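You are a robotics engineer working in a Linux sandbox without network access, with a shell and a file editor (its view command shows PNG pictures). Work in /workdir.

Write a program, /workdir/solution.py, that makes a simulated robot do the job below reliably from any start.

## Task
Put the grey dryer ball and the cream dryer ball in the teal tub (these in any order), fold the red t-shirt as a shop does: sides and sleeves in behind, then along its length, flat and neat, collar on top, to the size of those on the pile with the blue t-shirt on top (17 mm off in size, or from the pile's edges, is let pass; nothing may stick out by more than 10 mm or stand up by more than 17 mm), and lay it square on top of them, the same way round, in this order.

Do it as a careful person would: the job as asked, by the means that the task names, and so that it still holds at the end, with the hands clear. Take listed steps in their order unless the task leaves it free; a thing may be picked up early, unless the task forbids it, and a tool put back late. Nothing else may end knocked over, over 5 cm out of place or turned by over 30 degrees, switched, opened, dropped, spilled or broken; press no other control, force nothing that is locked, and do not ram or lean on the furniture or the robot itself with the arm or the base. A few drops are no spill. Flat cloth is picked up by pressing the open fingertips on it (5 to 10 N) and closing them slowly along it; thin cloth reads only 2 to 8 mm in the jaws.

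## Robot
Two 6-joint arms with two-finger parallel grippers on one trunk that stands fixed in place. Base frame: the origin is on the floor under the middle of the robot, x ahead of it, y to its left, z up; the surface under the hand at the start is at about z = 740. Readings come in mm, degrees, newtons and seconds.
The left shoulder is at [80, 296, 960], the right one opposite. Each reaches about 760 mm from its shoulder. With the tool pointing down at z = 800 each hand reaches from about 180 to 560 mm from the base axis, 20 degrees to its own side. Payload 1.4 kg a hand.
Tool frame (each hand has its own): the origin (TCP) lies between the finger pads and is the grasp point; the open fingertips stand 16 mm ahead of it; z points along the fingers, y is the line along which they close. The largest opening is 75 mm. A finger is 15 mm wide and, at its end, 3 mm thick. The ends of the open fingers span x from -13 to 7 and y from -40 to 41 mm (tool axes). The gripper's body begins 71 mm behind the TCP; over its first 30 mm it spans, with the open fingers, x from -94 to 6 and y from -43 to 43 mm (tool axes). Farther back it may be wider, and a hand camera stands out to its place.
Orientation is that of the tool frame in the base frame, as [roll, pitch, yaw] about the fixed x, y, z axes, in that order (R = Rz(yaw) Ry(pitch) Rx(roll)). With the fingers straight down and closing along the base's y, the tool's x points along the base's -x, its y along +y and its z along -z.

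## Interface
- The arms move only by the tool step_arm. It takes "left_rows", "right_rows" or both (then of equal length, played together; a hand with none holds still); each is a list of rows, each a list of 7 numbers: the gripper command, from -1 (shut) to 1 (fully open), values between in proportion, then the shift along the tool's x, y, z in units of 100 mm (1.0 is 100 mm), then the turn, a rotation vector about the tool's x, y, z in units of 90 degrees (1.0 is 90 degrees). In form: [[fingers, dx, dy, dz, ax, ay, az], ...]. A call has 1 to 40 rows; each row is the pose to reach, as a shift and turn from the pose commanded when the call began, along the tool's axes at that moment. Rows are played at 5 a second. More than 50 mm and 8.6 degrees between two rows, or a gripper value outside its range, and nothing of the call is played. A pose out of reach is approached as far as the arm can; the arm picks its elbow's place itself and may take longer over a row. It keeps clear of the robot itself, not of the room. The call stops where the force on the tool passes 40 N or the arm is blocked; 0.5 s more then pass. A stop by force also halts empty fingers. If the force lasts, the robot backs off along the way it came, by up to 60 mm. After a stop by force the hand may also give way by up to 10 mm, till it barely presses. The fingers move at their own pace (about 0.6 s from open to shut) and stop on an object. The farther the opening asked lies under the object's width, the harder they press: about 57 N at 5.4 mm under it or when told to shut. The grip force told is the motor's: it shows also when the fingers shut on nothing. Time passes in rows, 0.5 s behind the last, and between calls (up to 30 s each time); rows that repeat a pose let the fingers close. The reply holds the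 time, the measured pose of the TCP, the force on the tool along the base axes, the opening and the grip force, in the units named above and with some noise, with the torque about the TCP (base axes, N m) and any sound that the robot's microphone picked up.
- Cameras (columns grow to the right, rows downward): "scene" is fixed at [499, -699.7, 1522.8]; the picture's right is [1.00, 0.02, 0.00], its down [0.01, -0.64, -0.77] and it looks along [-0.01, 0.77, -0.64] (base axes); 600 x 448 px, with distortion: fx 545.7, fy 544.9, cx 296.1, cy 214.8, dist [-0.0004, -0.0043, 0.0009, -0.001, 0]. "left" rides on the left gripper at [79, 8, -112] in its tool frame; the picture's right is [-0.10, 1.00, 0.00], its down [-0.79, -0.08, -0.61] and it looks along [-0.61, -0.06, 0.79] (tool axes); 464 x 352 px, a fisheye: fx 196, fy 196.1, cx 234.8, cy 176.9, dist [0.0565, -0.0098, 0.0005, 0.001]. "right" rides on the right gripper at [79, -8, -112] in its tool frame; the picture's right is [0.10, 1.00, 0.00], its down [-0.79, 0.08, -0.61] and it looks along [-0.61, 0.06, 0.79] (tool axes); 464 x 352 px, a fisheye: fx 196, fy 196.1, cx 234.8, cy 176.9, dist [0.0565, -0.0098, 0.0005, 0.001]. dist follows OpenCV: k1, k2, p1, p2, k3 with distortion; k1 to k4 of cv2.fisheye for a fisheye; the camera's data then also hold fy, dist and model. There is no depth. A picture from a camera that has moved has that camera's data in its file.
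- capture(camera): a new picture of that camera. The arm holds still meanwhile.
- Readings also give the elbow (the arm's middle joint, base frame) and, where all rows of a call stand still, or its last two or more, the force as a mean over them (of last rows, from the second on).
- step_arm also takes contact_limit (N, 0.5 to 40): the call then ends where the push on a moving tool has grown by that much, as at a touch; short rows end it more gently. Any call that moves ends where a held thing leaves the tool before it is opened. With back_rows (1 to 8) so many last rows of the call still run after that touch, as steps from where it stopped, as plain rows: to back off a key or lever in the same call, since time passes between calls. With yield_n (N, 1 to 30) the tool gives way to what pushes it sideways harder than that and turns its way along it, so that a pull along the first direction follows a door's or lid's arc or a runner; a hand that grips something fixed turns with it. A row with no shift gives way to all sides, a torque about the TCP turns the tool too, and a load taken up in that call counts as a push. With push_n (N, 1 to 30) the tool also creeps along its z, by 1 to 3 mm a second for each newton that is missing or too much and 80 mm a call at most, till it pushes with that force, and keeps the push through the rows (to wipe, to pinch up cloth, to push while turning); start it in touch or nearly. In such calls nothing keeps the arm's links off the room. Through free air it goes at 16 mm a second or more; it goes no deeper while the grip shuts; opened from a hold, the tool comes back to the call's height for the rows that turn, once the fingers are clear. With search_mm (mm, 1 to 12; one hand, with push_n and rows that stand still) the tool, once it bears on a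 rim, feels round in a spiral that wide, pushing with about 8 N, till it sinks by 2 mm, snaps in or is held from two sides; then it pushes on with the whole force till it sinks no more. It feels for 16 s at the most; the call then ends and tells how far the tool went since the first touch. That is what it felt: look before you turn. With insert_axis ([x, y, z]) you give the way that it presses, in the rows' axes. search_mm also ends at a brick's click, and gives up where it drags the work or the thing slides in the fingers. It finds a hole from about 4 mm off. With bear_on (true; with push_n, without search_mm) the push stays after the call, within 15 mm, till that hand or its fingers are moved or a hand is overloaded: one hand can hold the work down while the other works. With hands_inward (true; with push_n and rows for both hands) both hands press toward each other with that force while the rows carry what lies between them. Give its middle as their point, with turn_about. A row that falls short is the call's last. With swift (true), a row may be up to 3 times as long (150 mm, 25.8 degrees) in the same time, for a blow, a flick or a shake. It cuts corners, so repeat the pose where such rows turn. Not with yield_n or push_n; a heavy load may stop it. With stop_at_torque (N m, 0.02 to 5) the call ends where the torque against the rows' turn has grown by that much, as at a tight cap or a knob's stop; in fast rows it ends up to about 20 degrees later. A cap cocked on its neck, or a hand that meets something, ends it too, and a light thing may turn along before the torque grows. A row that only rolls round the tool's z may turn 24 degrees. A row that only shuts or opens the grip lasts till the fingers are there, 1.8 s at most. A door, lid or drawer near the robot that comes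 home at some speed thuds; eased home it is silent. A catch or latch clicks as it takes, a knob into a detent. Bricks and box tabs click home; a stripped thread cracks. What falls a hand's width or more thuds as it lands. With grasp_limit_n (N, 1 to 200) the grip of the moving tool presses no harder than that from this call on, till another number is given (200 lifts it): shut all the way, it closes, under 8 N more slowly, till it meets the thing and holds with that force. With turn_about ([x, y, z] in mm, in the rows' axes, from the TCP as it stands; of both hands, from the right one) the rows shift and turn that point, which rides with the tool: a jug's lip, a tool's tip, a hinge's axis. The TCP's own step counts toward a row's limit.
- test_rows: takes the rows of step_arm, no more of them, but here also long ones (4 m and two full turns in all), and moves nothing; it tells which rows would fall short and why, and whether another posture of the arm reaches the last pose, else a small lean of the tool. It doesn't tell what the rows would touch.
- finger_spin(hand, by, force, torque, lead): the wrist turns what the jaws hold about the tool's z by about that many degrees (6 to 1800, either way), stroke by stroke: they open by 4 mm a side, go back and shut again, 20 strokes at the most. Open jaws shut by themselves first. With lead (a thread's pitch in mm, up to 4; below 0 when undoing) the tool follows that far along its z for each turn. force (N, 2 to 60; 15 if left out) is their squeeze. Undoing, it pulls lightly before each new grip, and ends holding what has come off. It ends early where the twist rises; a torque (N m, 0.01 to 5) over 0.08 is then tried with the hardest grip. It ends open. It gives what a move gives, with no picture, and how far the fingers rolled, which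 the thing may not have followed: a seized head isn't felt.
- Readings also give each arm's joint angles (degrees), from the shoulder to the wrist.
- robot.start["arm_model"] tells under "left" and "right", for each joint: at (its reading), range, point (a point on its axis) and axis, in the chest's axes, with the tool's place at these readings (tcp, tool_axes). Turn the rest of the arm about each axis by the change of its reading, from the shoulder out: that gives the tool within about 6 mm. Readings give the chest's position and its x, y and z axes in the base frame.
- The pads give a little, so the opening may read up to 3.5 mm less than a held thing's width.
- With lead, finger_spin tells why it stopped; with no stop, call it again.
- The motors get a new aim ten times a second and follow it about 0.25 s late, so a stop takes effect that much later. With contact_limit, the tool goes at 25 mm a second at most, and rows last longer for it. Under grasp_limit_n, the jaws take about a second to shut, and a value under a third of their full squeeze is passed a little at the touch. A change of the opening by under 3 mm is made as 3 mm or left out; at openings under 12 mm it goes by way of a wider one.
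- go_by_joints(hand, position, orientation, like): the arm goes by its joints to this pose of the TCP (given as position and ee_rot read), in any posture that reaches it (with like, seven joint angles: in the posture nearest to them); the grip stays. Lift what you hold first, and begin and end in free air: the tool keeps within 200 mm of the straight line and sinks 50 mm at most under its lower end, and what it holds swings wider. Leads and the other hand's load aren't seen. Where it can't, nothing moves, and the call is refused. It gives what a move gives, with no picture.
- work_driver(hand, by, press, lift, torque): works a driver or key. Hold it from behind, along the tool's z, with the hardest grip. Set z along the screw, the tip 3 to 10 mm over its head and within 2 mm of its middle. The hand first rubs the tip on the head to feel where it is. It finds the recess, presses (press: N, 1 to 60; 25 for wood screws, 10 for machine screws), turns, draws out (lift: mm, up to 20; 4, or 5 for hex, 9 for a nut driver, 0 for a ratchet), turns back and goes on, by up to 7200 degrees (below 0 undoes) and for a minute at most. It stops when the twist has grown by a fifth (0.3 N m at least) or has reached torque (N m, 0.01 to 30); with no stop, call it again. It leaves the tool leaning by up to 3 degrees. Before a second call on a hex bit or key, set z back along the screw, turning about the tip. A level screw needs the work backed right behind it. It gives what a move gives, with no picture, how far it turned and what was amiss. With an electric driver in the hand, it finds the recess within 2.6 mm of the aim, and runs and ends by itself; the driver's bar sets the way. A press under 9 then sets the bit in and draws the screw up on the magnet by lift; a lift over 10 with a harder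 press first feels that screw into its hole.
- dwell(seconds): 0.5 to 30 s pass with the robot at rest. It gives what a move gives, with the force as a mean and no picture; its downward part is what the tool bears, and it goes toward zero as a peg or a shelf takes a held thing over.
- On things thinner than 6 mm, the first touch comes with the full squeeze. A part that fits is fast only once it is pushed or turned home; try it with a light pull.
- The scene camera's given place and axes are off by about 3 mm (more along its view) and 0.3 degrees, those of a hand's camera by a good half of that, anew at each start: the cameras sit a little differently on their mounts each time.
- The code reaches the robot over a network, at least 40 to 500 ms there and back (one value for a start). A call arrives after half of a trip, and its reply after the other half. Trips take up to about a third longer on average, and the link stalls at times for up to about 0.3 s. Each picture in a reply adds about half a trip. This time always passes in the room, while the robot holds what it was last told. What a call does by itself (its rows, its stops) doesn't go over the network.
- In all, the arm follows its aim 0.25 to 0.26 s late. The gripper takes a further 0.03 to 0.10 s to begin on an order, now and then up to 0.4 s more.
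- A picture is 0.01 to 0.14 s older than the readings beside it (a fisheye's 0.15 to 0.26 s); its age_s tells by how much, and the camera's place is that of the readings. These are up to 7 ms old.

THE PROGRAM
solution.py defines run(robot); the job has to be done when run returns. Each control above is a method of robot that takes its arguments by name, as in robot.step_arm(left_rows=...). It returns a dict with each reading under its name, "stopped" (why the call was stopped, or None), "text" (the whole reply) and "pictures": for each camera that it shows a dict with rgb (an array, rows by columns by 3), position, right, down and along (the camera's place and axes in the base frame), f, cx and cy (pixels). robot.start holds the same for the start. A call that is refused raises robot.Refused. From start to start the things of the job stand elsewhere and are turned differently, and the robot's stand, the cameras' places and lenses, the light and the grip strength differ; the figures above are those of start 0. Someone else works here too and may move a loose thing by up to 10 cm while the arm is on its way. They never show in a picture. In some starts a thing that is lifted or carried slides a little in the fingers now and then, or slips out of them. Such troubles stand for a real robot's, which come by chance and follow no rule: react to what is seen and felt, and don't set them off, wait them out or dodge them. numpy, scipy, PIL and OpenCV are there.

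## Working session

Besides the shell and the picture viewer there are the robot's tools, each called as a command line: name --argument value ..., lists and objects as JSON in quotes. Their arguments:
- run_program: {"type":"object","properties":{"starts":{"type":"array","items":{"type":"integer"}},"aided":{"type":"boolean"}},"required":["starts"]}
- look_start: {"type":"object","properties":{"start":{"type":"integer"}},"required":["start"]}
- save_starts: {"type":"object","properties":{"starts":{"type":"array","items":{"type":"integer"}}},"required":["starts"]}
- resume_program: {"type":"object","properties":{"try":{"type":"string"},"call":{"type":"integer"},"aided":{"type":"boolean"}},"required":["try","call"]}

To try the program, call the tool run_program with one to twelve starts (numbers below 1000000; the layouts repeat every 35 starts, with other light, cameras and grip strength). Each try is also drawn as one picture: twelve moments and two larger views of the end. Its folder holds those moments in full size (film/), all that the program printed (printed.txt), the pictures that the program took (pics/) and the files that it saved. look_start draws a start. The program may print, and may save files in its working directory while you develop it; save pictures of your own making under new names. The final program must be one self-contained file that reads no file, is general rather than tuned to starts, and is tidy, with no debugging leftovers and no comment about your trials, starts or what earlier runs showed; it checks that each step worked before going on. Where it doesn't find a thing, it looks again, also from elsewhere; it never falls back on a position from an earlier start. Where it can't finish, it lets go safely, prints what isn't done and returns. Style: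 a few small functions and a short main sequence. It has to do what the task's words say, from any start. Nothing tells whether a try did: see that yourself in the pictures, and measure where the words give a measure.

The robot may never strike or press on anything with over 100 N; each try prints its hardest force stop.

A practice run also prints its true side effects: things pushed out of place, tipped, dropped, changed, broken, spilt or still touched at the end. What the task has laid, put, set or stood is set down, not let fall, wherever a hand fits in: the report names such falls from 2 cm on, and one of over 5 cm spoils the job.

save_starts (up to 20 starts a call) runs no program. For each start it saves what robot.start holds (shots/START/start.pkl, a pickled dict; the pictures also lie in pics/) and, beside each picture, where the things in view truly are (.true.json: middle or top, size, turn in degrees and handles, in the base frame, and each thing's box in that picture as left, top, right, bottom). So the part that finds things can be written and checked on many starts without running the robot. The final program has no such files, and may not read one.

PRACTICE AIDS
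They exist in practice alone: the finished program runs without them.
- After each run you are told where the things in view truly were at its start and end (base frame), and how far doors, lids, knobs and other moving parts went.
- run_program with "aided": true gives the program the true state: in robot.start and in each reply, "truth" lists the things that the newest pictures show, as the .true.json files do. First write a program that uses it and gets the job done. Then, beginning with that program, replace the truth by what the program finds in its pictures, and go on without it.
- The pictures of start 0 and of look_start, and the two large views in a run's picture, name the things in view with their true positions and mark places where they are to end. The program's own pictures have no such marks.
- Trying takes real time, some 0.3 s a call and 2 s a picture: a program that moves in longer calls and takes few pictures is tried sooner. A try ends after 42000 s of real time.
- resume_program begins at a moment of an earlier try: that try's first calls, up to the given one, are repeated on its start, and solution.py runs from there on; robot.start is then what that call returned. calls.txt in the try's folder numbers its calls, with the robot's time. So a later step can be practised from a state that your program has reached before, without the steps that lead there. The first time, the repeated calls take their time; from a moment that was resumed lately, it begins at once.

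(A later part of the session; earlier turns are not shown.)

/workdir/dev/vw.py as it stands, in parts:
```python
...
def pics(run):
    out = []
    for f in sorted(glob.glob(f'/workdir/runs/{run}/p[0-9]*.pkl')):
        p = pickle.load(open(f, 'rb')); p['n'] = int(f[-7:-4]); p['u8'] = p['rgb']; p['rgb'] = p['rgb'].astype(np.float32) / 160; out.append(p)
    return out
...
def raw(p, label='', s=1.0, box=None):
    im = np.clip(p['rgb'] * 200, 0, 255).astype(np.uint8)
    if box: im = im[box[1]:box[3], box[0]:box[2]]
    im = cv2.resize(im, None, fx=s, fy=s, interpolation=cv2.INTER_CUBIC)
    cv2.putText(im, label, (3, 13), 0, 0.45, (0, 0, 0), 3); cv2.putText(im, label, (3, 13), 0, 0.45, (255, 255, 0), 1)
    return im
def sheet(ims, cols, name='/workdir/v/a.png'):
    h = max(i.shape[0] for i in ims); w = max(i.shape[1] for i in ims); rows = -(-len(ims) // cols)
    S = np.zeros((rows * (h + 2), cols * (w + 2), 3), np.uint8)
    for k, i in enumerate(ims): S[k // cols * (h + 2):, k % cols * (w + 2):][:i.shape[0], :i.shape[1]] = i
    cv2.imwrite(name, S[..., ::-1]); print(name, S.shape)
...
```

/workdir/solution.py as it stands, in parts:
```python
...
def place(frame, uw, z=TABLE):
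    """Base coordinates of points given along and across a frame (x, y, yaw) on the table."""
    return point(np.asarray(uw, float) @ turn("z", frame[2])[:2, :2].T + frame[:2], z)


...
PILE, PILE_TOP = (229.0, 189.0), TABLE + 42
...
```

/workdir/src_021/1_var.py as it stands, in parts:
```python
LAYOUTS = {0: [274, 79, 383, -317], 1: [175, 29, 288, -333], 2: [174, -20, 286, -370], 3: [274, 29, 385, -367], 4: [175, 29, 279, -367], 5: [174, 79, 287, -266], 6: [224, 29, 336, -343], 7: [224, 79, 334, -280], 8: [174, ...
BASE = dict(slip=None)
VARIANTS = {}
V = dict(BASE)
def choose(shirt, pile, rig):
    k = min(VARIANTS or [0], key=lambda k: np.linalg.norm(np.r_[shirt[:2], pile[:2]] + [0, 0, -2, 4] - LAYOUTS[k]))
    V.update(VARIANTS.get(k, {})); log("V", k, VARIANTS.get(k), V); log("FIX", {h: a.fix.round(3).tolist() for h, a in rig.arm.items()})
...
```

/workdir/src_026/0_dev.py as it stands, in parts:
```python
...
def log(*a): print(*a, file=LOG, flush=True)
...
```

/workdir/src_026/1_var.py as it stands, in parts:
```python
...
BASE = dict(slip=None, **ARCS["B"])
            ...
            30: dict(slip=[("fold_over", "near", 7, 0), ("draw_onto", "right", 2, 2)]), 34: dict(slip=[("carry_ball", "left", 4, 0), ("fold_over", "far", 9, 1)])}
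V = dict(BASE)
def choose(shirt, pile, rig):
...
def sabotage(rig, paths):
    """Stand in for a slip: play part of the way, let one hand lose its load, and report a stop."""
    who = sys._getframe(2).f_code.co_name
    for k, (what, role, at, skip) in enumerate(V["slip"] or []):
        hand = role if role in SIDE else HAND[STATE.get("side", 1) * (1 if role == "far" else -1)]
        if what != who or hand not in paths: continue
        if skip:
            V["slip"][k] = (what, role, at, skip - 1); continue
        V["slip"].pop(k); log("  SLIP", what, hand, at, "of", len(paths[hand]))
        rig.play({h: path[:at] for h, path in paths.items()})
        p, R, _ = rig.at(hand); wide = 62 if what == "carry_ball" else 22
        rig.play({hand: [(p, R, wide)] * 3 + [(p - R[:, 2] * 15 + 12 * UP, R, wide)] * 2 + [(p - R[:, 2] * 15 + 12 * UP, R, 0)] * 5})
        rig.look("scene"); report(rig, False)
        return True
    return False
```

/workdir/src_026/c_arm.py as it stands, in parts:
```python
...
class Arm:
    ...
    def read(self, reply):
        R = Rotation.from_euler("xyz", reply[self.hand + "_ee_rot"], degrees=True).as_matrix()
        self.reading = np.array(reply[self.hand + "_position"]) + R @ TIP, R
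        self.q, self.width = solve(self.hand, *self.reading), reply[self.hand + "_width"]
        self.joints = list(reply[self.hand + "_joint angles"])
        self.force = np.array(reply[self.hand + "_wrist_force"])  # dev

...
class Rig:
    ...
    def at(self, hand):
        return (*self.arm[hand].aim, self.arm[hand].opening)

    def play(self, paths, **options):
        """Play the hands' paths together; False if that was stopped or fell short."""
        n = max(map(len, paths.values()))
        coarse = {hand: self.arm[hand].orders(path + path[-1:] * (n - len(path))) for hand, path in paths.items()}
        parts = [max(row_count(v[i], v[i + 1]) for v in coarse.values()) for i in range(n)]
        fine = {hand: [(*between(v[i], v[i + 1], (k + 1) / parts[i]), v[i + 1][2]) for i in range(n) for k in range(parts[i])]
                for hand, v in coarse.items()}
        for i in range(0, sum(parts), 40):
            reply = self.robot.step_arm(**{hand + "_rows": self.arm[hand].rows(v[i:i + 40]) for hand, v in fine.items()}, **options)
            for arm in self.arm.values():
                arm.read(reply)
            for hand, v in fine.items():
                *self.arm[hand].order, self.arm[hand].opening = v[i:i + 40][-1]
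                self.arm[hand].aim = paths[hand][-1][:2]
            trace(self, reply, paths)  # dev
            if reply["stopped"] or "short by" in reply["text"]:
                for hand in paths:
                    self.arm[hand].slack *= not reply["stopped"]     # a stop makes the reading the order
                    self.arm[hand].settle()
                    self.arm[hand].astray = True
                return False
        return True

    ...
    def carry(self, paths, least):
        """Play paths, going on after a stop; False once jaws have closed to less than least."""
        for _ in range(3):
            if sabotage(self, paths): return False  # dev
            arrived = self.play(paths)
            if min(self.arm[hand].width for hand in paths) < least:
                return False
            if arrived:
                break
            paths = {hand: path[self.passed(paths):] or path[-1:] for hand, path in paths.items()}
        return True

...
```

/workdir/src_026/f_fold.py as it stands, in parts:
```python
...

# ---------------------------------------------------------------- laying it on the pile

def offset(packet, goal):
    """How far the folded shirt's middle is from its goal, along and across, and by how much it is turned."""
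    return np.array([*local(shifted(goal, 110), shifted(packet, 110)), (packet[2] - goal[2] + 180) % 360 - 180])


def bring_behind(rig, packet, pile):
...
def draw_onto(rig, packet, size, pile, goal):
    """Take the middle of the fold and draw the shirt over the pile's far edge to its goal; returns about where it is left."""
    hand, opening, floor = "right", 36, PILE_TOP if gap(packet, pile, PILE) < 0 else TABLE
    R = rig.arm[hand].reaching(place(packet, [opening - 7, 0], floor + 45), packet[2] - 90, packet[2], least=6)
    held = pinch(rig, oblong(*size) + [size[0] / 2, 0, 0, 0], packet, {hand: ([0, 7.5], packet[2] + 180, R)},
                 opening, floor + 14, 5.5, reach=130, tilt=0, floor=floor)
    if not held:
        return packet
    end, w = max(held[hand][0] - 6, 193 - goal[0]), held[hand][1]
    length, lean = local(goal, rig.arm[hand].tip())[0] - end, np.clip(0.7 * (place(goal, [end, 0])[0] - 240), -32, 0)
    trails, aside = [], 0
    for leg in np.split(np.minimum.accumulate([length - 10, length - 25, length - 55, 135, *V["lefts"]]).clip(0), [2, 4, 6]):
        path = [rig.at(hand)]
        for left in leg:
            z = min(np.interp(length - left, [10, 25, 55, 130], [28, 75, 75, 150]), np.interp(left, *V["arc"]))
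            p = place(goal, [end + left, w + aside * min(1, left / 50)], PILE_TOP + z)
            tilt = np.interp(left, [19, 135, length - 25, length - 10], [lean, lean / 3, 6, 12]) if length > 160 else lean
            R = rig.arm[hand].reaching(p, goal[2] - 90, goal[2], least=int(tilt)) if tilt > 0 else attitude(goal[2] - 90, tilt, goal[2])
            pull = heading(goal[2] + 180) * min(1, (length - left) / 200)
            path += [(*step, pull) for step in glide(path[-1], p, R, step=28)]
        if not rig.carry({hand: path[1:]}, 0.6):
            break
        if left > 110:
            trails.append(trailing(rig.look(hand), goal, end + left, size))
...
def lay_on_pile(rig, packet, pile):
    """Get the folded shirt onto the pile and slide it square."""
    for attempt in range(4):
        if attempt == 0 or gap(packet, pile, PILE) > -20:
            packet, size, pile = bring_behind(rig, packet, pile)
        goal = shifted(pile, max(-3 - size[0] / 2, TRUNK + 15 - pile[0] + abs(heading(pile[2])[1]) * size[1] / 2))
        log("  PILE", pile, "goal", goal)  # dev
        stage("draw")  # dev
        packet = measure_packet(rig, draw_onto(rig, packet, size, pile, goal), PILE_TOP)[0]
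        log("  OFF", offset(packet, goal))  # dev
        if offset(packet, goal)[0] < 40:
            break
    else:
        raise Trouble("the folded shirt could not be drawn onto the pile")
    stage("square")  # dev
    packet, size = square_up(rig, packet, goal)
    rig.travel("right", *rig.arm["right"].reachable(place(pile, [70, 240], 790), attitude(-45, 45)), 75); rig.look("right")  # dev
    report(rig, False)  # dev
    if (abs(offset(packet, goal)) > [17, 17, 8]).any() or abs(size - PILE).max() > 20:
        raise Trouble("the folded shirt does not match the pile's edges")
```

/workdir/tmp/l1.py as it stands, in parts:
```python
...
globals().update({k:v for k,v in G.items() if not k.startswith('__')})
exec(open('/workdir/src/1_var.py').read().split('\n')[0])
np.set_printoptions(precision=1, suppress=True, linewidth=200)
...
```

```bash
cd /workdir && cat > tmp/k1.py <<'E'
import sys; sys.path.insert(0,'/workdir/dev')
from vw import *
ims=[]
for spec in sys.argv[1:]:
    run,ns=spec.split(':'); P={p['n']:p for p in pics(run)}
    for n in map(int,ns.split(',')):
        p=P[n]; im=raw(p,f"{run[-3:]} {n} {p['tag']}",s=464/p['rgb'].shape[1]); ims.append(im)
sheet(ims,3)
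E
python tmp/k1.py 026_start447:49,50,51,52,57,58 026_start454:49,50,62; awk '/== side 1/,/== centre/' runs/026_start450/log.txt | grep -v "travel/play\|TRUTH" | cut -c1-160 | head -80
```

```text
/workdir/v/a.png (1062, 1398, 3)
== side 1 [178.4|561]
  pic 39 left pinch side 1
  local left [-1.8 -3.5  0. ] 172 tilt [-4. -0.  0.] True
  pic 40 right pinch side 1
  local right [-5.6 -3.7  0. ] 106 tilt [-4. -0. -0.] True
[194.8|637] pinch/play l at [559.5 184.6 741.2] err [-2.   1.6  0.2] rot [0.3 0.5 0.1] F [-8.2  1.5  5.8] w 30.2
[194.8|637] pinch/play r at [239.6  90.7 746.5] err [2.9 1.7 5.5] rot [ 0.7 -0.9 -0.1] F [-2.  -3.4  9.4] w 29.8
[196.6|701] pinch/play l at [557.6 165.5 742. ] err [-1.9 -4.1  1. ] rot [-1.2  0.4 -0.2] F [-4.3  2.4  5.8] w 2.0
[196.6|701] pinch/play r at [237.5  72.1 747.6] err [-2.1 -3.6  6.6] rot [-1.1  0.4  0.3] F [3.2 5.4 6.9] w 2.0
  held {'left': array([335.1, 237.6]), 'right': array([ 18.9, 144.2])}
  SLIP fold_over right 7 of 25
[198.9|798] sabotage/play l at [557.7  66.3 845.7] err [-1.8  2.9 -3.3] rot [0.5 0.5 0.2] F [ 6.9 -1.8  0.5] w 1.8
[198.9|798] sabotage/play r at [236.7  46.  777.4] err [-1.3 -2.5 -4.7] rot [-0.8 -0.2 -0.2] F [ 2.3  2.6 -2.1] w 2.0
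[202.4|925] sabotage/play r at [241.8  37.9 803.5] err [-1.4 -2.5 -2.2] rot [-0.6 -0.1  0.2] F [ 0.7 -0.2 -2.1] w 0.0
  pic 41 scene sabotage side 1
  pic 42 left find_shirt side 1
  cloth [218.2  -1.4   1.9] 688
  stray (200, 480) 0 [96.1]
  stray (-30, 200) 0 [89.7]
== side 2 [209.8|1087]
[221.9|1160] slide/play l at [585.5 112.5 811.8] err [-1.7  0.5 -3.2] rot [ 0.3  0.3 -0.2] F [ 5.2 -2.3 -1.1] w 75.0
[221.9|1160] slide/play r at [312.3  42.5 815.1] err [0.1 0.5 0.1] rot [-0.1  0.1 -0.3] F [ 3.   5.4 -1.2] w 74.8
  pic 43 left find_shirt side 2
  cloth [237.2  70.4  -1.9] 716
  pic 44 right pinch side 2
  local right [ 13.  -43.1   0. ] 80 tilt [ 4.  -0.1 -0. ] True
  pic 45 left pinch side 2
  local left [-3.4  3.9  0. ] 68 tilt [ 4.  -0.1 -0. ] True
[245.7|1240] pinch/play r at [ 578.3 -237.9  744.3] err [-0.5 -3.3  3.3] rot [-0.4 -0.4  0. ] F [ 5.  -0.2  8.5] w 30.0
[245.7|1240] pinch/play l at [246.7 -84.6 745.3] err [ 2.1 -1.1  4.3] rot [-0.4 -0.6  0.1] F [-2.2  6.2  8. ] w 30.4
[247.4|1294] pinch/play r at [ 575.8 -219.2  744.2] err [-3.   3.7  3.2] rot [0.8 0.4 0.4] F [-3.3 -1.6  6.4] w 0.0
[247.4|1294] pinch/play l at [246.9 -69.7 745.4] err [-0.4 -0.1  4.4] rot [0.1 0.2 0. ] F [ 2.1 -5.4  5.8] w 2.8
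  held {'left': array([  18.2, -143.5])}
[249.0|1336] pinch/play r at [ 571.8 -219.1  764.3] err [-4.   0.1 -5.7] rot [-0.   0.9 -0.1] F [ 1.1  0.2 -1.5] w 30.0
[249.0|1336] pinch/play l at [245.8 -68.6 766.4] err [-1.   1.1 -3.6] rot [ 0.4  0.4 -0.1] F [ 0.  -0.5 -1.8] w 2.8
  pic 46 right pinch side 2
  local right [ 10.  -26.8   0. ] 78 tilt [ 7.  -0.2  0. ] True
[252.2|1394] pinch/play r at [ 575.4 -219.8  744.5] err [-0.4 -1.6  3.5] rot [-0.3 -0.1  0.1] F [-0.7 -1.2  8.3] w 29.8
[253.9|1437] pinch/play r at [ 572.9 -203.7  743.7] err [-2.9  1.1  2.7] rot [0.4 0.6 0.5] F [-5.7 -3.1  7.5] w 2.0
  held {'left': array([  18.2, -143.5]), 'right': array([ 336.7, -237.6])}
[259.9|1575] carry/play l at [290.7 227.8 875.8] err [-0.5 -1.8  0.1] rot [-0.3  0.1 -0.1] F [-4.3 -1.6 -0.2] w 23.6
[259.9|1575] carry/play r at [583.8  80.2 808.2] err [-3.4  1.1 -8.1] rot [-0.6  1.  -0.1] F [10.7  7.4 -0.4] w 24.0
  pic 47 right find_shirt side 2
  cloth [236.2  74.9  -6.3] 604
  stray (200, 480) 0 [93.5]
  stray (-30, 200) 0 [91.4]
== centre [266.8|1592]
```

View /workdir/v/a.png

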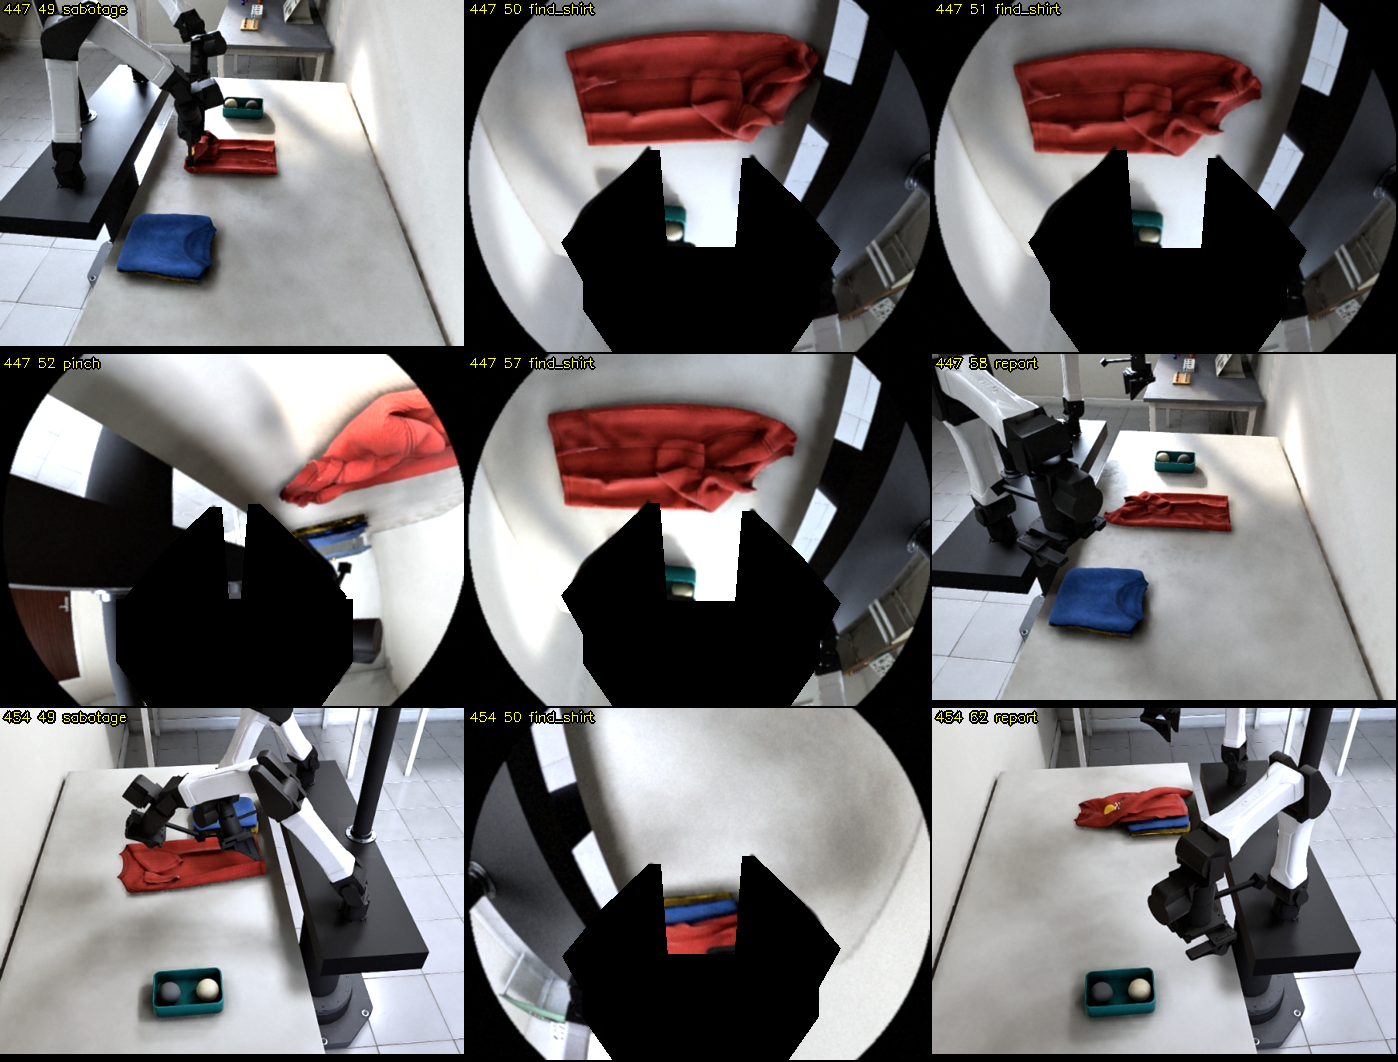

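```bash
cd /workdir && cat > tmp/q1.py <<'E'
import sys,re,glob,ast,numpy as np
vec=lambda s:np.array([float(v) for v in s.split()])
rows=[]
for d in sorted(sum((glob.glob(f'/workdir/runs/{r}_start*') for r in sys.argv[1:]),[])):
    try: L=open(d+'/log.txt').read()
    except: continue
    if '== square' not in L or 'SLIP' in L: continue
    end=L.find('== trial'); L=L if end<0 else L[:end]
    pk=lambda T:[(vec(a),vec(b),vec(c)) for a,b,c in re.findall(r'packet \[([^\]]*)\] \[([^\]]*)\] tips \[([^\]]*)\]',T)]
    t=pk(L[:L.find('== behind')])[-1]; f=pk(L)[-1]
    off=vec(re.findall(r'OFF \[([^\]]*)\]',L)[-1]); off0=vec(re.findall(r'OFF \[([^\]]*)\]',L[L.find('== draw'):])[0])
    tops=re.findall(r"'top_z': (\d+)",L)
    hem=vec(re.findall(r'hem \[([^\]]*)\]',L)[-1])
    lat=np.array([[np.cos(np.radians(hem[2])),np.sin(np.radians(hem[2]))],[-np.sin(np.radians(hem[2])),np.cos(np.radians(hem[2]))]])
    ang=np.radians(t[0][2]); tip=t[0][:2]+t[1][0]*np.array([np.cos(ang),np.sin(ang)])
    print(d[-12:], 'table size',t[1],'out',(-t[2][2]-t[1][1]/2).round(0),(t[2][3]-t[1][1]/2).round(0),'dyaw',round(t[0][2]-hem[2]+180,1),'| pile size',f[1],'box',round(f[2][1]-f[2][0]),round(f[2][3]-f[2][2]),'out',(-f[2][2]-f[1][1]/2).round(0),(f[2][3]-f[1][1]/2).round(0),'off0',off0,'off',off,'top',tops[-1] if tops else '')
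E
python tmp/q1.py 020 021 022 026
```

```text
020_start315 table size [225.8 188.1] out 3.0 2.0 dyaw 0.6 | pile size [223.6 180.4] box 236 194 out 8.0 5.0 off0 [-0.4  2.4  0.5] off [-4.   2.2  0.8] top 812
020_start329 table size [220.1 195.9] out 2.0 4.0 dyaw 2.0 | pile size [213.3 187.6] box 224 194 out 3.0 3.0 off0 [3.  4.7 2.8] off [1.8 5.5 2.3] top 816
021_start350 table size [223.9 182.5] out 3.0 2.0 dyaw 0.3 | pile size [222.6 180.3] box 231 192 out 5.0 7.0 off0 [-3.2 -1.2 -1.2] off [-4.8 -1.  -1.1] top 
021_start351 table size [219.9 194.8] out 1.0 2.0 dyaw 0.0 | pile size [222.9 190.4] box 234 197 out 2.0 4.0 off0 [-4.6  7.   2.1] off [-6.5  5.5  1.7] top 
021_start352 table size [217.8 190.6] out 1.0 2.0 dyaw 0.1 | pile size [217.5 187.2] box 232 198 out 5.0 6.0 off0 [-1.3 -3.3  0.5] off [-1.4 -3.4  0.1] top 
021_start353 table size [218.4 187.1] out 2.0 1.0 dyaw 1.4 | pile size [220.5 181.1] box 232 187 out 3.0 3.0 off0 [-2.3 -0.7 -1.8] off [-7.2 -1.8 -2.5] top 
021_start354 table size [220.5 188.3] out 3.0 1.0 dyaw 0.2 | pile size [214.5 184.4] box 226 192 out 4.0 4.0 off0 [ 1.7 -1.1  0. ] off [ 1.5 -0.8  0.2] top 
021_start355 table size [225.  192.5] out 2.0 2.0 dyaw -0.1 | pile size [226.6 186.8] box 238 192 out 2.0 3.0 off0 [-3.2  3.7  1.8] off [-5.1  3.1  1.8] top 
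021_start356 table size [218.3 195.9] out 2.0 2.0 dyaw -0.1 | pile size [221.1 191.5] box 232 202 out 6.0 5.0 off0 [0.9 1.5 0.5] off [-4.6  0.2  0.5] top 
021_start357 table size [221.2 190.3] out 2.0 1.0 dyaw -1.8 | pile size [218.3 185.2] box 228 192 out 4.0 2.0 off0 [-5.8  1.3  1.5] off [-7.8  1.5  1.9] top 
021_start358 table size [224.6 180.8] out 2.0 2.0 dyaw -1.4 | pile size [217.7 179.5] box 230 186 out 3.0 4.0 off0 [-0.7 -0.7  0.5] off [-0.1 -0.1  0.3] top 
021_start359 table size [223.3 192.5] out 2.0 2.0 dyaw 0.4 | pile size [224.5 190. ] box 237 203 out 7.0 6.0 off0 [-0.6 -1.3 -0.5] off [-4.  -1.9 -0.3] top 
021_start360 table size [219.5 191.6] out 2.0 1.0 dyaw -1.7 | pile size [214.5 187.4] box 225 196 out 4.0 4.0 off0 [ 1.9 -1.  -2.9] off [-1.1 -2.7 -3.1] top 
021_start361 table size [210.3 196.6] out 3.0 2.0 dyaw 0.8 | pile size [215.8 193.9] box 227 199 out 2.0 3.0 off0 [ 1.9  0.2 -1. ] off [-1.1  0.5 -1.5] top 
022_start386 table size [215.4 182.6] out 3.0 2.0 dyaw 0.7 | pile size [219.1 180.3] box 232 186 out 4.0 2.0 off0 [-4.3 -5.1 -4.7] off [-2.6 -1.2 -2.7] top 814
022_start387 table size [219.1 185. ] out 2.0 3.0 dyaw -0.5 | pile size [220.9 181.1] box 234 193 out 5.0 7.0 off0 [-2.6  3.5  0.4] off [-3.7  3.8 -0.2] top 816
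022_start389 table size [221.6 187.8] out 2.0 2.0 dyaw 0.4 | pile size [209.2 183.6] box 224 195 out 7.0 4.0 off0 [ 2.3  4.  -0.2] off [ 1.   4.3 -0.3] top 815
022_start390 table size [221.2 189.4] out 3.0 2.0 dyaw -0.9 | pile size [205.6 184.7] box 218 190 out 3.0 3.0 off0 [-1.4  3.6  0.8] off [-1.5  3.2  0.7] top 814
022_start393 table size [211.1 197.1] out 2.0 2.0 dyaw 3.3 | pile size [210.5 186.8] box 220 200 out 6.0 8.0 off0 [-2.3  0.6  0.2] off [-2.9  1.3  0.1] top 815
022_start396 table size [219. 187.] out 2.0 2.0 dyaw -1.3 | pile size [212.5 185.8] box 227 192 out 4.0 2.0 off0 [ 0.7  1.  -1. ] off [-1.3  1.4 -1.2] top 814
022_start401 table size [219.2 195.7] out 2.0 2.0 dyaw -0.3 | pile size [219.3 193.2] box 233 200 out 3.0 3.0 off0 [-2.  -0.9 -0.4] off [-3.3 -0.7 -0.2] top 814
022_start404 table size [215.6 187.3] out 3.0 3.0 dyaw 0.5 | pile size [220.  186.9] box 231 196 out 3.0 6.0 off0 [-4.7  0.3  0.6] off [-5.3 -0.   0.4] top 813
022_start405 table size [219.7 193.5] out 2.0 1.0 dyaw -0.8 | pile size [218.4 191.1] box 230 199 out 3.0 5.0 off0 [-1.8  3.2  1.1] off [-2.3  3.4  0.6] top 816
022_start408 table size [215.6 195.8] out 1.0 1.0 dyaw -1.1 | pile size [215.1 189.9] box 228 198 out 3.0 4.0 off0 [-0.2  3.5  0.6] off [-1.2  3.4  0.8] top 815
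022_start409 table size [220.5 189.4] out 2.0 2.0 dyaw -2.0 | pile size [219.2 183.1] box 232 192 out 4.0 4.0 off0 [-1.5  2.2 -0.8] off [-1.4  2.8 -0.7] top 815
022_start414 table size [225.  189.4] out 2.0 2.0 dyaw 1.5 | pile size [222.4 185.4] box 237 197 out 6.0 6.0 off0 [ 1.6  4.1 -2.5] off [ 0.1  4.2 -2.6] top 817
026_start425 table size [210.5 188.6] out 3.0 3.0 dyaw -2.9 | pile size [217.4 184.5] box 229 192 out 2.0 6.0 off0 [-4.7  3.1  0.1] off [-7.9  3.  -0.2] top 817
026_start427 table size [219.5 189.4] out 2.0 3.0 dyaw 0.6 | pile size [227.4 182.5] box 238 192 out 4.0 6.0 off0 [-14.   -3.1  -2.8] off [-7.5 -0.  -0.9] top 814
026_start430 table size [217.1 181.4] out 2.0 4.0 dyaw 2.1 | pile size [219.1 177.1] box 229 189 out 7.0 5.0 off0 [-3.5 -2.4 -3.5] off [-1.8  1.2 -1.3] top 816
026_start432 table size [220.  191.2] out 3.0 2.0 dyaw -0.3 | pile size [226.8 182.2] box 238 194 out 7.0 5.0 off0 [-8.5 -2.6 -2.4] off [-6.5 -0.4 -2. ] top 817
026_start434 table size [221.7 190.5] out 2.0 2.0 dyaw 1.1 | pile size [216.3 183.5] box 227 196 out 8.0 4.0 off0 [ 5.3  2.3 -1.9] off [ 3.3  3.  -1.9] top 811
026_start435 table size [219.3 189.6] out 2.0 2.0 dyaw -0.5 | pile size [216.4 182.1] box 229 194 out 5.0 7.0 off0 [ 3.   1.7 -2.8] off [ 0.1  1.5 -2.7] top 813
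026_start437 table size [221.9 192.8] out 3.0 2.0 dyaw -0.9 | pile size [222.6 186.3] box 232 196 out 6.0 5.0 off0 [-5.4  0.8 -2.3] off [-4.4  1.5 -1. ] top 814
026_start441 table size [218.5 187.5] out 3.0 3.0 dyaw 1.5 | pile size [220.9 183.9] box 233 193 out 5.0 4.0 off0 [-2.6 -0.9 -2.9] off [-4.8  0.6 -2.5] top 814
```

```bash
cd /workdir && python - <<'E'
s=open('src/f_fold.py').read()
old=s[s.index("    for leg in np.split("):s.index("            p = place(goal, [end + left, w + aside")]
new='''    for leg in np.split(np.minimum.accumulate([length - 10, length - 25, length - 55, 135, 100, 45, 19, 8, 0]).clip(0), [2, 4, 6]):
        path = [rig.at(hand)]
        for left in leg:
            z = min(np.interp(length - left, [10, 25, 55], [28, 75, 98]), np.interp(left, *DRAW_ARC))
'''
s=s.replace(old,new)
s=s.replace('''# ---------------------------------------------------------------- laying it on the pile

''','''# ---------------------------------------------------------------- laying it on the pile

# The height of the held fold over the pile by the way left to go: high enough not to drag the pile, low enough not to crease.
DRAW_ARC = ([0, 8, 19, 45, 100, 170], [22, 51, 74, 94, 98, 75])


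''')
s=s.replace("end, w = max(held[hand][0] - 6, 193 - goal[0])","end, w = max(held[hand][0] - 3, 194 - goal[0])")
s=s.replace('''    if (abs(offset(packet, goal)) > [17, 17, 8]).any() or abs(size - PILE).max() > 20:
''','''    size = size + [10, 5]       # the fitted oblong leaves out the collar's tips and the bulges of the sides
    if (abs(offset(packet, goal)) > [17, 17, 8]).any() or abs(size - PILE).max() > 17:
''')
open('src/f_fold.py','w').write(s)
s=open('src/c_arm.py').read()
s=s.replace('''            if sabotage(self, paths): return False  # dev
''','')
s=s.replace('''        n = max(map(len, paths.values()))
        coarse''','''        if sys._getframe(1).f_code.co_name == "carry" and sabotage(self, paths): return False  # dev
        n = max(map(len, paths.values()))
        coarse''')
open('src/c_arm.py','w').write(s)
s=open('src/1_var.py').read()
s=s.replace('who = sys._getframe(2).f_code.co_name','who = sys._getframe(3).f_code.co_name')
a=s.index('ARCS ='); b=s.index('V = dict(BASE)')
s=s[:a]+'''BASE = dict(slip=None)
VARIANTS = {0: dict(), 10: dict(), 3: dict(), 5: dict(), 18: dict(), 22: dict(), 29: dict(), 33: dict(),
            25: dict(slip=[("fold_over", "near", 7, 0)]), 28: dict(slip=[("fold_over", "far", 6, 0)]),
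            30: dict(slip=[("fold_over", "near", 4, 1), ("draw_onto", "right", 2, 2)]), 34: dict(slip=[("carry_ball", "left", 4, 0), ("fold_over", "far", 9, 1)])}
'''+s[b:]
open('src/1_var.py','w').write(s)
E
./build.sh && python -m py_compile solution.py && WHERE=plate SOFT=1 SEED=3 python dev/fake2.py 5 4 29 11 2>&1 | grep -v slant | cut -c1-400
```

```text
5 time 387
    {('balls', 'l', 'tip teal'): -26, ('side 1', 'fore', 'fore'): 119, ('side 1', 'hand', 'cam'): 119, ('side 1', 'finger', 'cam'): 131, ('side 2', 'finger', 'cam'): 127, ('side 2', 'fore', 'fore'): 120, ('turn', 'r', 'camfloor'): -4, ('length', 'bodies'): 43, ('draw', 'r', 'tip fold'): -61, ('draw', 'r', 'plate'): 6, ('square', 'r', 'tip fold'): -11}
       ('draw', 'r', 'plate') 6 (361.4, {'left': [261.0, 439.0, 959.0], 'right': [189.0, -263.0, 794.0]})
4 time 398
    {('balls', 'l', 'tip teal'): -20, ('side 1', 'fore', 'fore'): 125, ('side 1', 'hand', 'cam'): 119, ('side 1', 'finger', 'cam'): 129, ('side 2', 'fore', 'fore'): 127, ('length', 'bodies'): 47, ('draw', 'r', 'tip fold'): 23, ('square', 'r', 'tip fold'): -1}
29 time 392
    {('balls', 'l', 'tip teal'): -14, ('side 1', 'fore', 'fore'): 119, ('side 1', 'cam', 'hand'): 114, ('side 1', 'cam', 'finger'): 125, ('side 2', 'fore', 'fore'): 121, ('side 2', 'hand', 'cam'): 116, ('length', 'l', 'plate'): 7, ('length', 'finger', 'finger'): 133, ('length', 'bodies'): 36, ('draw', 'r', 'tip fold'): 17, ('square', 'r', 'tip fold'): -10}
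       ('length', 'l', 'plate') 7 (315.6, {'left': [227.0, 44.0, 735.0], 'right': [229.0, -134.0, 732.0]})
11 time 398
    {('balls', 'l', 'tip teal'): -24, ('side 1', 'fore', 'fore'): 112, ('side 1', 'cam', 'hand'): 130, ('side 2', 'fore', 'fore'): 118, ('side 2', 'hand', 'cam'): 119, ('turn', 'l', 'camfloor'): -18, ('length', 'l', 'camfloor'): -14, ('length', 'bodies'): 53, ('draw', 'r', 'tip fold'): 23, ('square', 'r', 'tip fold'): -3}
```

run_program --starts '[455,465,458,460,473,477,484,488,480,483,485,489]' --aided true

```text
start 455: the program ran to its end; ended at 429 s after 194 calls; force stops 0; side effects: none; picture: runs/027_start455/film.png
truly, at the start (base frame, mm): grey dryer ball middle [389.0, 312.0, 764.0], turned -107.0 degrees; teal tub top [520.0, 430.0, 744.0], turned -90.0 degrees; cream dryer ball middle [704.0, -203.0, 764.0], turned -145.0 degrees; red t-shirt middle [506.0, 80.0, 742.0], its own corners (two of the hem, then the upper outer ends) [[274.0, -87.0, 742.0], [275.0, 246.0, 742.0], [621.0, 332.0, 743.0], [621.0, -173.0, 743.0]], the middle of its top edge [709.0, 80.0, 742.0], 100% lying open; folded blue t-shirt middle [383.0, -317.0, 771.0], turned -87.0 degrees; folded yellow t-shirt middle [383.0, -313.0, 750.0], turned -89.0 degrees; teal tub middle [520.0, 430.0, 762.0], turned -90.0 degrees
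truly, at the end (base frame, mm): grey dryer ball middle [564.0, 430.0, 768.0], turned -110.0 degrees; teal tub top [520.0, 430.0, 744.0], turned -90.0 degrees; cream dryer ball middle [475.0, 433.0, 769.0], turned -57.0 degrees; red t-shirt middle [377.0, -316.0, 792.0], its own corners (two of the hem, then the upper outer ends) [[438.0, -286.0, 791.0], [445.0, -324.0, 790.0], [427.0, -277.0, 791.0], [441.0, -360.0, 797.0]], the middle of its top edge [503.0, -324.0, 778.0], 29% lying open; folded blue t-shirt middle [383.0, -317.0, 771.0], turned -87.0 degrees; folded yellow t-shirt middle [383.0, -313.0, 750.0], turned -89.0 degrees; teal tub middle [520.0, 430.0, 762.0], turned -90.0 degrees

start 465: the program ran to its end; ended at 434 s after 189 calls; force stops 0; side effects: none; picture: runs/027_start465/film.png
truly, at the start (base frame, mm): grey dryer ball middle [291.0, 190.0, 764.0], turned -70.0 degrees; teal tub top [470.0, 330.0, 744.0], turned -90.0 degrees; cream dryer ball middle [651.0, -343.0, 764.0], turned -11.0 degrees; red t-shirt middle [456.0, -20.0, 742.0], its own corners (two of the hem, then the upper outer ends) [[224.0, -187.0, 742.0], [225.0, 146.0, 742.0], [571.0, 232.0, 743.0], [571.0, -273.0, 743.0]], the middle of its top edge [659.0, -20.0, 742.0], 100% lying open; folded blue t-shirt middle [335.0, -366.0, 771.0], turned -86.0 degrees; folded yellow t-shirt middle [336.0, -360.0, 750.0], turned -88.0 degrees; teal tub middle [470.0, 330.0, 762.0], turned -90.0 degrees
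truly, at the end (base frame, mm): grey dryer ball middle [504.0, 331.0, 768.0], turned -46.0 degrees; teal tub top [470.0, 330.0, 744.0], turned -90.0 degrees; cream dryer ball middle [420.0, 334.0, 769.0], turned 113.0 degrees; red t-shirt middle [335.0, -364.0, 793.0], its own corners (two of the hem, then the upper outer ends) [[407.0, -336.0, 791.0], [413.0, -380.0, 790.0], [381.0, -315.0, 806.0], [333.0, -349.0, 794.0]], the middle of its top edge [453.0, -362.0, 781.0], 29% lying open; folded blue t-shirt middle [335.0, -366.0, 771.0], turned -86.0 degrees; folded yellow t-shirt middle [336.0, -360.0, 750.0], turned -88.0 degrees; teal tub middle [470.0, 330.0, 762.0], turned -90.0 degrees

start 458: the program ran to its end; ended at 446 s after 185 calls; force stops 0; side effects: none; picture: runs/027_start458/film.png
truly, at the start (base frame, mm): grey dryer ball middle [413.0, 252.0, 764.0], turned -108.0 degrees; teal tub top [520.0, 380.0, 744.0], turned -90.0 degrees; cream dryer ball middle [617.0, -267.0, 764.0], turned -96.0 degrees; red t-shirt middle [506.0, 30.0, 742.0], its own corners (two of the hem, then the upper outer ends) [[274.0, -137.0, 742.0], [275.0, 196.0, 742.0], [621.0, 282.0, 743.0], [621.0, -223.0, 743.0]], the middle of its top edge [709.0, 30.0, 742.0], 100% lying open; folded blue t-shirt middle [385.0, -367.0, 771.0], turned -87.0 degrees; folded yellow t-shirt middle [385.0, -362.0, 750.0], turned -89.0 degrees; teal tub middle [520.0, 380.0, 762.0], turned -90.0 degrees
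truly, at the end (base frame, mm): grey dryer ball middle [561.0, 382.0, 768.0], turned -100.0 degrees; teal tub top [520.0, 380.0, 744.0], turned -90.0 degrees; cream dryer ball middle [470.0, 371.0, 769.0], turned -20.0 degrees; red t-shirt middle [385.0, -364.0, 793.0], its own corners (two of the hem, then the upper outer ends) [[446.0, -328.0, 790.0], [451.0, -369.0, 789.0], [442.0, -315.0, 793.0], [447.0, -406.0, 796.0]], the middle of its top edge [505.0, -366.0, 778.0], 29% lying open; folded blue t-shirt middle [385.0, -367.0, 771.0], turned -87.0 degrees; folded yellow t-shirt middle [385.0, -362.0, 750.0], turned -89.0 degrees; teal tub middle [520.0, 380.0, 762.0], turned -90.0 degrees

start 460: the program ran to its end; ended at 404 s after 185 calls; force stops 0; side effects: none; picture: runs/027_start460/film.png
truly, at the start (base frame, mm): grey dryer ball middle [385.0, 298.0, 764.0], turned -102.0 degrees; teal tub top [420.0, 430.0, 744.0], turned -90.0 degrees; cream dryer ball middle [494.0, -268.0, 764.0], turned -87.0 degrees; red t-shirt middle [406.0, 80.0, 742.0], its own corners (two of the hem, then the upper outer ends) [[174.0, -87.0, 742.0], [175.0, 246.0, 742.0], [521.0, 332.0, 743.0], [521.0, -173.0, 743.0]], the middle of its top edge [609.0, 80.0, 742.0], 100% lying open; teal tub middle [420.0, 430.0, 762.0], turned -90.0 degrees; folded blue t-shirt middle [287.0, -266.0, 771.0], turned -87.0 degrees; folded yellow t-shirt middle [287.0, -261.0, 750.0], turned -89.0 degrees
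truly, at the end (base frame, mm): grey dryer ball middle [469.0, 430.0, 768.0], turned -102.0 degrees; teal tub top [420.0, 430.0, 744.0], turned -90.0 degrees; cream dryer ball middle [375.0, 430.0, 768.0], turned -12.0 degrees; red t-shirt middle [276.0, -265.0, 793.0], its own corners (two of the hem, then the upper outer ends) [[352.0, -233.0, 791.0], [348.0, -273.0, 790.0], [321.0, -226.0, 790.0], [329.0, -302.0, 795.0]], the middle of its top edge [394.0, -269.0, 783.0], 29% lying open; teal tub middle [420.0, 430.0, 762.0], turned -90.0 degrees; folded blue t-shirt middle [287.0, -266.0, 771.0], turned -87.0 degrees; folded yellow t-shirt middle [287.0, -261.0, 750.0], turned -89.0 degrees

start 473: the program ran to its end; ended at 431 s after 194 calls; force stops 0; side effects: none; picture: runs/027_start473/film.png
truly, at the start (base frame, mm): grey dryer ball middle [443.0, 239.0, 764.0], turned -64.0 degrees; teal tub top [520.0, 380.0, 744.0], turned -90.0 degrees; cream dryer ball middle [611.0, -406.0, 764.0], turned -10.0 degrees; red t-shirt middle [506.0, 30.0, 742.0], its own corners (two of the hem, then the upper outer ends) [[274.0, -137.0, 742.0], [275.0, 196.0, 742.0], [621.0, 282.0, 743.0], [621.0, -223.0, 743.0]], the middle of its top edge [709.0, 30.0, 742.0], 100% lying open; folded blue t-shirt middle [396.0, -331.0, 771.0], turned -89.0 degrees; folded yellow t-shirt middle [394.0, -328.0, 750.0], turned -92.0 degrees; teal tub middle [520.0, 380.0, 762.0], turned -90.0 degrees
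truly, at the end (base frame, mm): grey dryer ball middle [476.0, 380.0, 768.0], turned -56.0 degrees; teal tub top [520.0, 380.0, 744.0], turned -90.0 degrees; cream dryer ball middle [556.0, 383.0, 769.0], turned 72.0 degrees; red t-shirt middle [393.0, -331.0, 793.0], its own corners (two of the hem, then the upper outer ends) [[460.0, -310.0, 790.0], [457.0, -354.0, 790.0], [452.0, -299.0, 791.0], [448.0, -372.0, 797.0]], the middle of its top edge [518.0, -334.0, 777.0], 29% lying open; folded blue t-shirt middle [396.0, -331.0, 771.0], turned -89.0 degrees; folded yellow t-shirt middle [394.0, -328.0, 750.0], turned -92.0 degrees; teal tub middle [520.0, 380.0, 762.0], turned -90.0 degrees

start 477: the program ran to its end; ended at 429 s after 192 calls; force stops 0; side effects: none; picture: runs/027_start477/film.png
truly, at the start (base frame, mm): grey dryer ball middle [432.0, 159.0, 764.0], turned -87.0 degrees; teal tub top [470.0, 280.0, 744.0], turned -90.0 degrees; cream dryer ball middle [599.0, -388.0, 764.0], turned -55.0 degrees; red t-shirt middle [456.0, -70.0, 742.0], its own corners (two of the hem, then the upper outer ends) [[224.0, -237.0, 742.0], [225.0, 96.0, 742.0], [571.0, 182.0, 743.0], [571.0, -323.0, 743.0]], the middle of its top edge [659.0, -70.0, 742.0], 100% lying open; folded blue t-shirt middle [328.0, -426.0, 771.0], turned -89.0 degrees; folded yellow t-shirt middle [327.0, -423.0, 750.0], turned -92.0 degrees; teal tub middle [470.0, 280.0, 762.0], turned -90.0 degrees
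truly, at the end (base frame, mm): grey dryer ball middle [516.0, 280.0, 768.0], turned -62.0 degrees; teal tub top [469.0, 280.0, 744.0], turned -90.0 degrees; cream dryer ball middle [418.0, 280.0, 770.0], turned 34.0 degrees; red t-shirt middle [326.0, -424.0, 794.0], its own corners (two of the hem, then the upper outer ends) [[401.0, -411.0, 791.0], [396.0, -450.0, 790.0], [379.0, -380.0, 807.0], [331.0, -405.0, 796.0]], the middle of its top edge [446.0, -435.0, 781.0], 29% lying open; folded blue t-shirt middle [327.0, -426.0, 771.0], turned -89.0 degrees; folded yellow t-shirt middle [327.0, -423.0, 750.0], turned -92.0 degrees; teal tub middle [469.0, 280.0, 762.0], turned -90.0 degrees

start 484: the program ran to its end; ended at 485 s after 187 calls; force stops 0; side effects: none; picture: runs/027_start484/film.png
truly, at the start (base frame, mm): grey dryer ball middle [380.0, 117.0, 764.0], turned -74.0 degrees; teal tub top [420.0, 230.0, 744.0], turned -90.0 degrees; cream dryer ball middle [545.0, -423.0, 764.0], turned -102.0 degrees; red t-shirt middle [406.0, -120.0, 742.0], its own corners (two of the hem, then the upper outer ends) [[174.0, -287.0, 742.0], [175.0, 46.0, 742.0], [521.0, 132.0, 743.0], [521.0, -373.0, 743.0]], the middle of its top edge [609.0, -120.0, 742.0], 100% lying open; teal tub middle [420.0, 230.0, 762.0], turned -90.0 degrees; folded blue t-shirt middle [287.0, -531.0, 771.0], turned -90.0 degrees; folded yellow t-shirt middle [285.0, -529.0, 750.0], turned -93.0 degrees
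truly, at the end (base frame, mm): grey dryer ball middle [469.0, 231.0, 768.0], turned -19.0 degrees; cream dryer ball middle [369.0, 229.0, 770.0], turned -10.0 degrees; red t-shirt middle [281.0, -532.0, 792.0], its own corners (two of the hem, then the upper outer ends) [[351.0, -518.0, 791.0], [353.0, -558.0, 791.0], [334.0, -495.0, 796.0], [329.0, -561.0, 790.0]], the middle of its top edge [404.0, -549.0, 781.0], 30% lying open; folded blue t-shirt middle [287.0, -531.0, 771.0], turned -90.0 degrees; folded yellow t-shirt middle [285.0, -529.0, 750.0], turned -93.0 degrees; teal tub middle [420.0, 230.0, 762.0], turned -90.0 degrees

start 488: the program ran to its end; ended at 454 s after 187 calls; force stops 0; side effects: none; picture: runs/027_start488/film.png
truly, at the start (base frame, mm): grey dryer ball middle [452.0, 217.0, 764.0], turned -110.0 degrees; teal tub top [520.0, 330.0, 744.0], turned -90.0 degrees; cream dryer ball middle [576.0, -381.0, 764.0], turned -170.0 degrees; red t-shirt middle [506.0, -20.0, 742.0], its own corners (two of the hem, then the upper outer ends) [[274.0, -187.0, 742.0], [275.0, 146.0, 742.0], [621.0, 232.0, 743.0], [621.0, -273.0, 743.0]], the middle of its top edge [709.0, -20.0, 742.0], 100% lying open; folded blue t-shirt middle [384.0, -412.0, 771.0], turned -92.0 degrees; folded yellow t-shirt middle [382.0, -411.0, 750.0], turned -95.0 degrees; teal tub middle [520.0, 330.0, 762.0], turned -90.0 degrees
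truly, at the end (base frame, mm): grey dryer ball middle [562.0, 329.0, 768.0], turned -76.0 degrees; teal tub top [520.0, 330.0, 744.0], turned -90.0 degrees; cream dryer ball middle [476.0, 333.0, 769.0], turned -76.0 degrees; red t-shirt middle [382.0, -404.0, 793.0], its own corners (two of the hem, then the upper outer ends) [[455.0, -375.0, 792.0], [453.0, -420.0, 790.0], [440.0, -359.0, 800.0], [381.0, -411.0, 786.0]], the middle of its top edge [504.0, -416.0, 776.0], 30% lying open; folded blue t-shirt middle [384.0, -412.0, 771.0], turned -92.0 degrees; folded yellow t-shirt middle [382.0, -411.0, 750.0], turned -95.0 degrees; teal tub middle [520.0, 330.0, 762.0], turned -90.0 degrees

start 480: the program ran to its end; ended at 472 s after 188 calls; force stops 0; side effects: none; picture: runs/027_start480/film.png
truly, at the start (base frame, mm): grey dryer ball middle [349.0, 272.0, 764.0], turned -58.0 degrees; teal tub top [470.0, 380.0, 744.0], turned -90.0 degrees; cream dryer ball middle [537.0, -288.0, 764.0], turned -110.0 degrees; red t-shirt middle [456.0, 30.0, 742.0], its own corners (two of the hem, then the upper outer ends) [[224.0, -137.0, 742.0], [225.0, 196.0, 742.0], [571.0, 282.0, 743.0], [571.0, -223.0, 743.0]], the middle of its top edge [659.0, 30.0, 742.0], 100% lying open; folded blue t-shirt middle [338.0, -333.0, 771.0], turned -89.0 degrees; folded yellow t-shirt middle [336.0, -330.0, 750.0], turned -91.0 degrees; teal tub middle [470.0, 380.0, 762.0], turned -90.0 degrees
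truly, at the end (base frame, mm): grey dryer ball middle [508.0, 381.0, 768.0], turned -53.0 degrees; teal tub top [470.0, 380.0, 744.0], turned -90.0 degrees; cream dryer ball middle [427.0, 381.0, 768.0], turned -33.0 degrees; red t-shirt middle [334.0, -335.0, 793.0], its own corners (two of the hem, then the upper outer ends) [[406.0, -290.0, 792.0], [407.0, -356.0, 791.0], [387.0, -298.0, 789.0], [384.0, -381.0, 796.0]], the middle of its top edge [456.0, -331.0, 780.0], 29% lying open; folded blue t-shirt middle [338.0, -333.0, 771.0], turned -89.0 degrees; folded yellow t-shirt middle [336.0, -330.0, 750.0], turned -91.0 degrees; teal tub middle [470.0, 380.0, 762.0], turned -90.0 degrees

start 483: the program ran to its end; ended at 549 s after 207 calls; force stops 0; side effects: none; picture: runs/027_start483/film.png
truly, at the start (base frame, mm): grey dryer ball middle [293.0, 182.0, 764.0], turned -81.0 degrees; teal tub top [470.0, 330.0, 744.0], turned -90.0 degrees; cream dryer ball middle [580.0, -367.0, 764.0], turned 75.0 degrees; red t-shirt middle [456.0, -20.0, 742.0], its own corners (two of the hem, then the upper outer ends) [[225.0, -187.0, 742.0], [225.0, 146.0, 742.0], [571.0, 232.0, 743.0], [571.0, -272.0, 743.0]], the middle of its top edge [659.0, -20.0, 742.0], 100% lying open; folded blue t-shirt middle [338.0, -383.0, 771.0], turned -89.0 degrees; folded yellow t-shirt middle [336.0, -380.0, 750.0], turned -91.0 degrees; teal tub middle [470.0, 330.0, 762.0], turned -90.0 degrees
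truly, at the end (base frame, mm): grey dryer ball middle [519.0, 331.0, 768.0], turned -55.0 degrees; teal tub top [470.0, 330.0, 744.0], turned -90.0 degrees; cream dryer ball middle [422.0, 331.0, 768.0], turned 164.0 degrees; red t-shirt middle [337.0, -388.0, 789.0], its own corners (two of the hem, then the upper outer ends) [[419.0, -363.0, 791.0], [419.0, -415.0, 791.0], [359.0, -452.0, 793.0], [370.0, -396.0, 786.0]], the middle of its top edge [457.0, -370.0, 779.0], 32% lying open; folded blue t-shirt middle [338.0, -383.0, 771.0], turned -89.0 degrees; folded yellow t-shirt middle [336.0, -380.0, 750.0], turned -91.0 degrees; teal tub middle [470.0, 330.0, 762.0], turned -90.0 degrees

start 485: the program ran to its end; ended at 493 s after 234 calls; force stops 0; side effects: none; picture: runs/027_start485/film.png
truly, at the start (base frame, mm): grey dryer ball middle [345.0, 143.0, 764.0], turned -103.0 degrees; teal tub top [470.0, 280.0, 744.0], turned -90.0 degrees; cream dryer ball middle [627.0, -351.0, 764.0], turned -172.0 degrees; red t-shirt middle [456.0, -70.0, 742.0], its own corners (two of the hem, then the upper outer ends) [[224.0, -237.0, 742.0], [225.0, 96.0, 742.0], [571.0, 182.0, 743.0], [571.0, -323.0, 743.0]], the middle of its top edge [659.0, -70.0, 742.0], 100% lying open; teal tub middle [470.0, 280.0, 762.0], turned -90.0 degrees; folded blue t-shirt middle [335.0, -468.0, 771.0], turned -88.0 degrees; folded yellow t-shirt middle [334.0, -464.0, 750.0], turned -90.0 degrees
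truly, at the end (base frame, mm): grey dryer ball middle [516.0, 279.0, 768.0], turned -76.0 degrees; teal tub top [470.0, 280.0, 744.0], turned -90.0 degrees; cream dryer ball middle [423.0, 283.0, 769.0], turned -41.0 degrees; red t-shirt middle [331.0, -469.0, 793.0], its own corners (two of the hem, then the upper outer ends) [[407.0, -406.0, 787.0], [402.0, -503.0, 791.0], [388.0, -433.0, 795.0], [379.0, -485.0, 786.0]], the middle of its top edge [450.0, -479.0, 783.0], 30% lying open; folded blue t-shirt middle [335.0, -468.0, 771.0], turned -88.0 degrees; folded yellow t-shirt middle [334.0, -464.0, 750.0], turned -90.0 degrees; teal tub middle [470.0, 280.0, 762.0], turned -90.0 degrees

start 489: the program ran to its end; ended at 514 s after 260 calls; force stops 0; side effects: none; picture: runs/027_start489/film.png
truly, at the start (base frame, mm): grey dryer ball middle [381.0, 307.0, 764.0], turned -101.0 degrees; teal tub top [470.0, 430.0, 744.0], turned -90.0 degrees; cream dryer ball middle [596.0, -221.0, 764.0], turned -157.0 degrees; red t-shirt middle [456.0, 80.0, 742.0], its own corners (two of the hem, then the upper outer ends) [[224.0, -87.0, 742.0], [225.0, 246.0, 742.0], [571.0, 332.0, 743.0], [571.0, -173.0, 743.0]], the middle of its top edge [659.0, 80.0, 742.0], 100% lying open; folded blue t-shirt middle [340.0, -261.0, 771.0], turned -90.0 degrees; folded yellow t-shirt middle [338.0, -259.0, 750.0], turned -92.0 degrees; teal tub middle [470.0, 430.0, 762.0], turned -90.0 degrees
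truly, at the end (base frame, mm): grey dryer ball middle [426.0, 431.0, 768.0], turned -128.0 degrees; teal tub top [470.0, 430.0, 744.0], turned -90.0 degrees; cream dryer ball middle [519.0, 431.0, 768.0], turned -90.0 degrees; red t-shirt middle [337.0, -264.0, 793.0], its own corners (two of the hem, then the upper outer ends) [[414.0, -258.0, 790.0], [396.0, -303.0, 790.0], [384.0, -345.0, 791.0], [333.0, -277.0, 789.0]], the middle of its top edge [460.0, -248.0, 777.0], 31% lying open; folded blue t-shirt middle [340.0, -261.0, 771.0], turned -89.0 degrees; teal tub middle [470.0, 430.0, 762.0], turned -90.0 degrees; folded yellow t-shirt middle [338.0, -259.0, 750.0], turned -92.0 degrees
```

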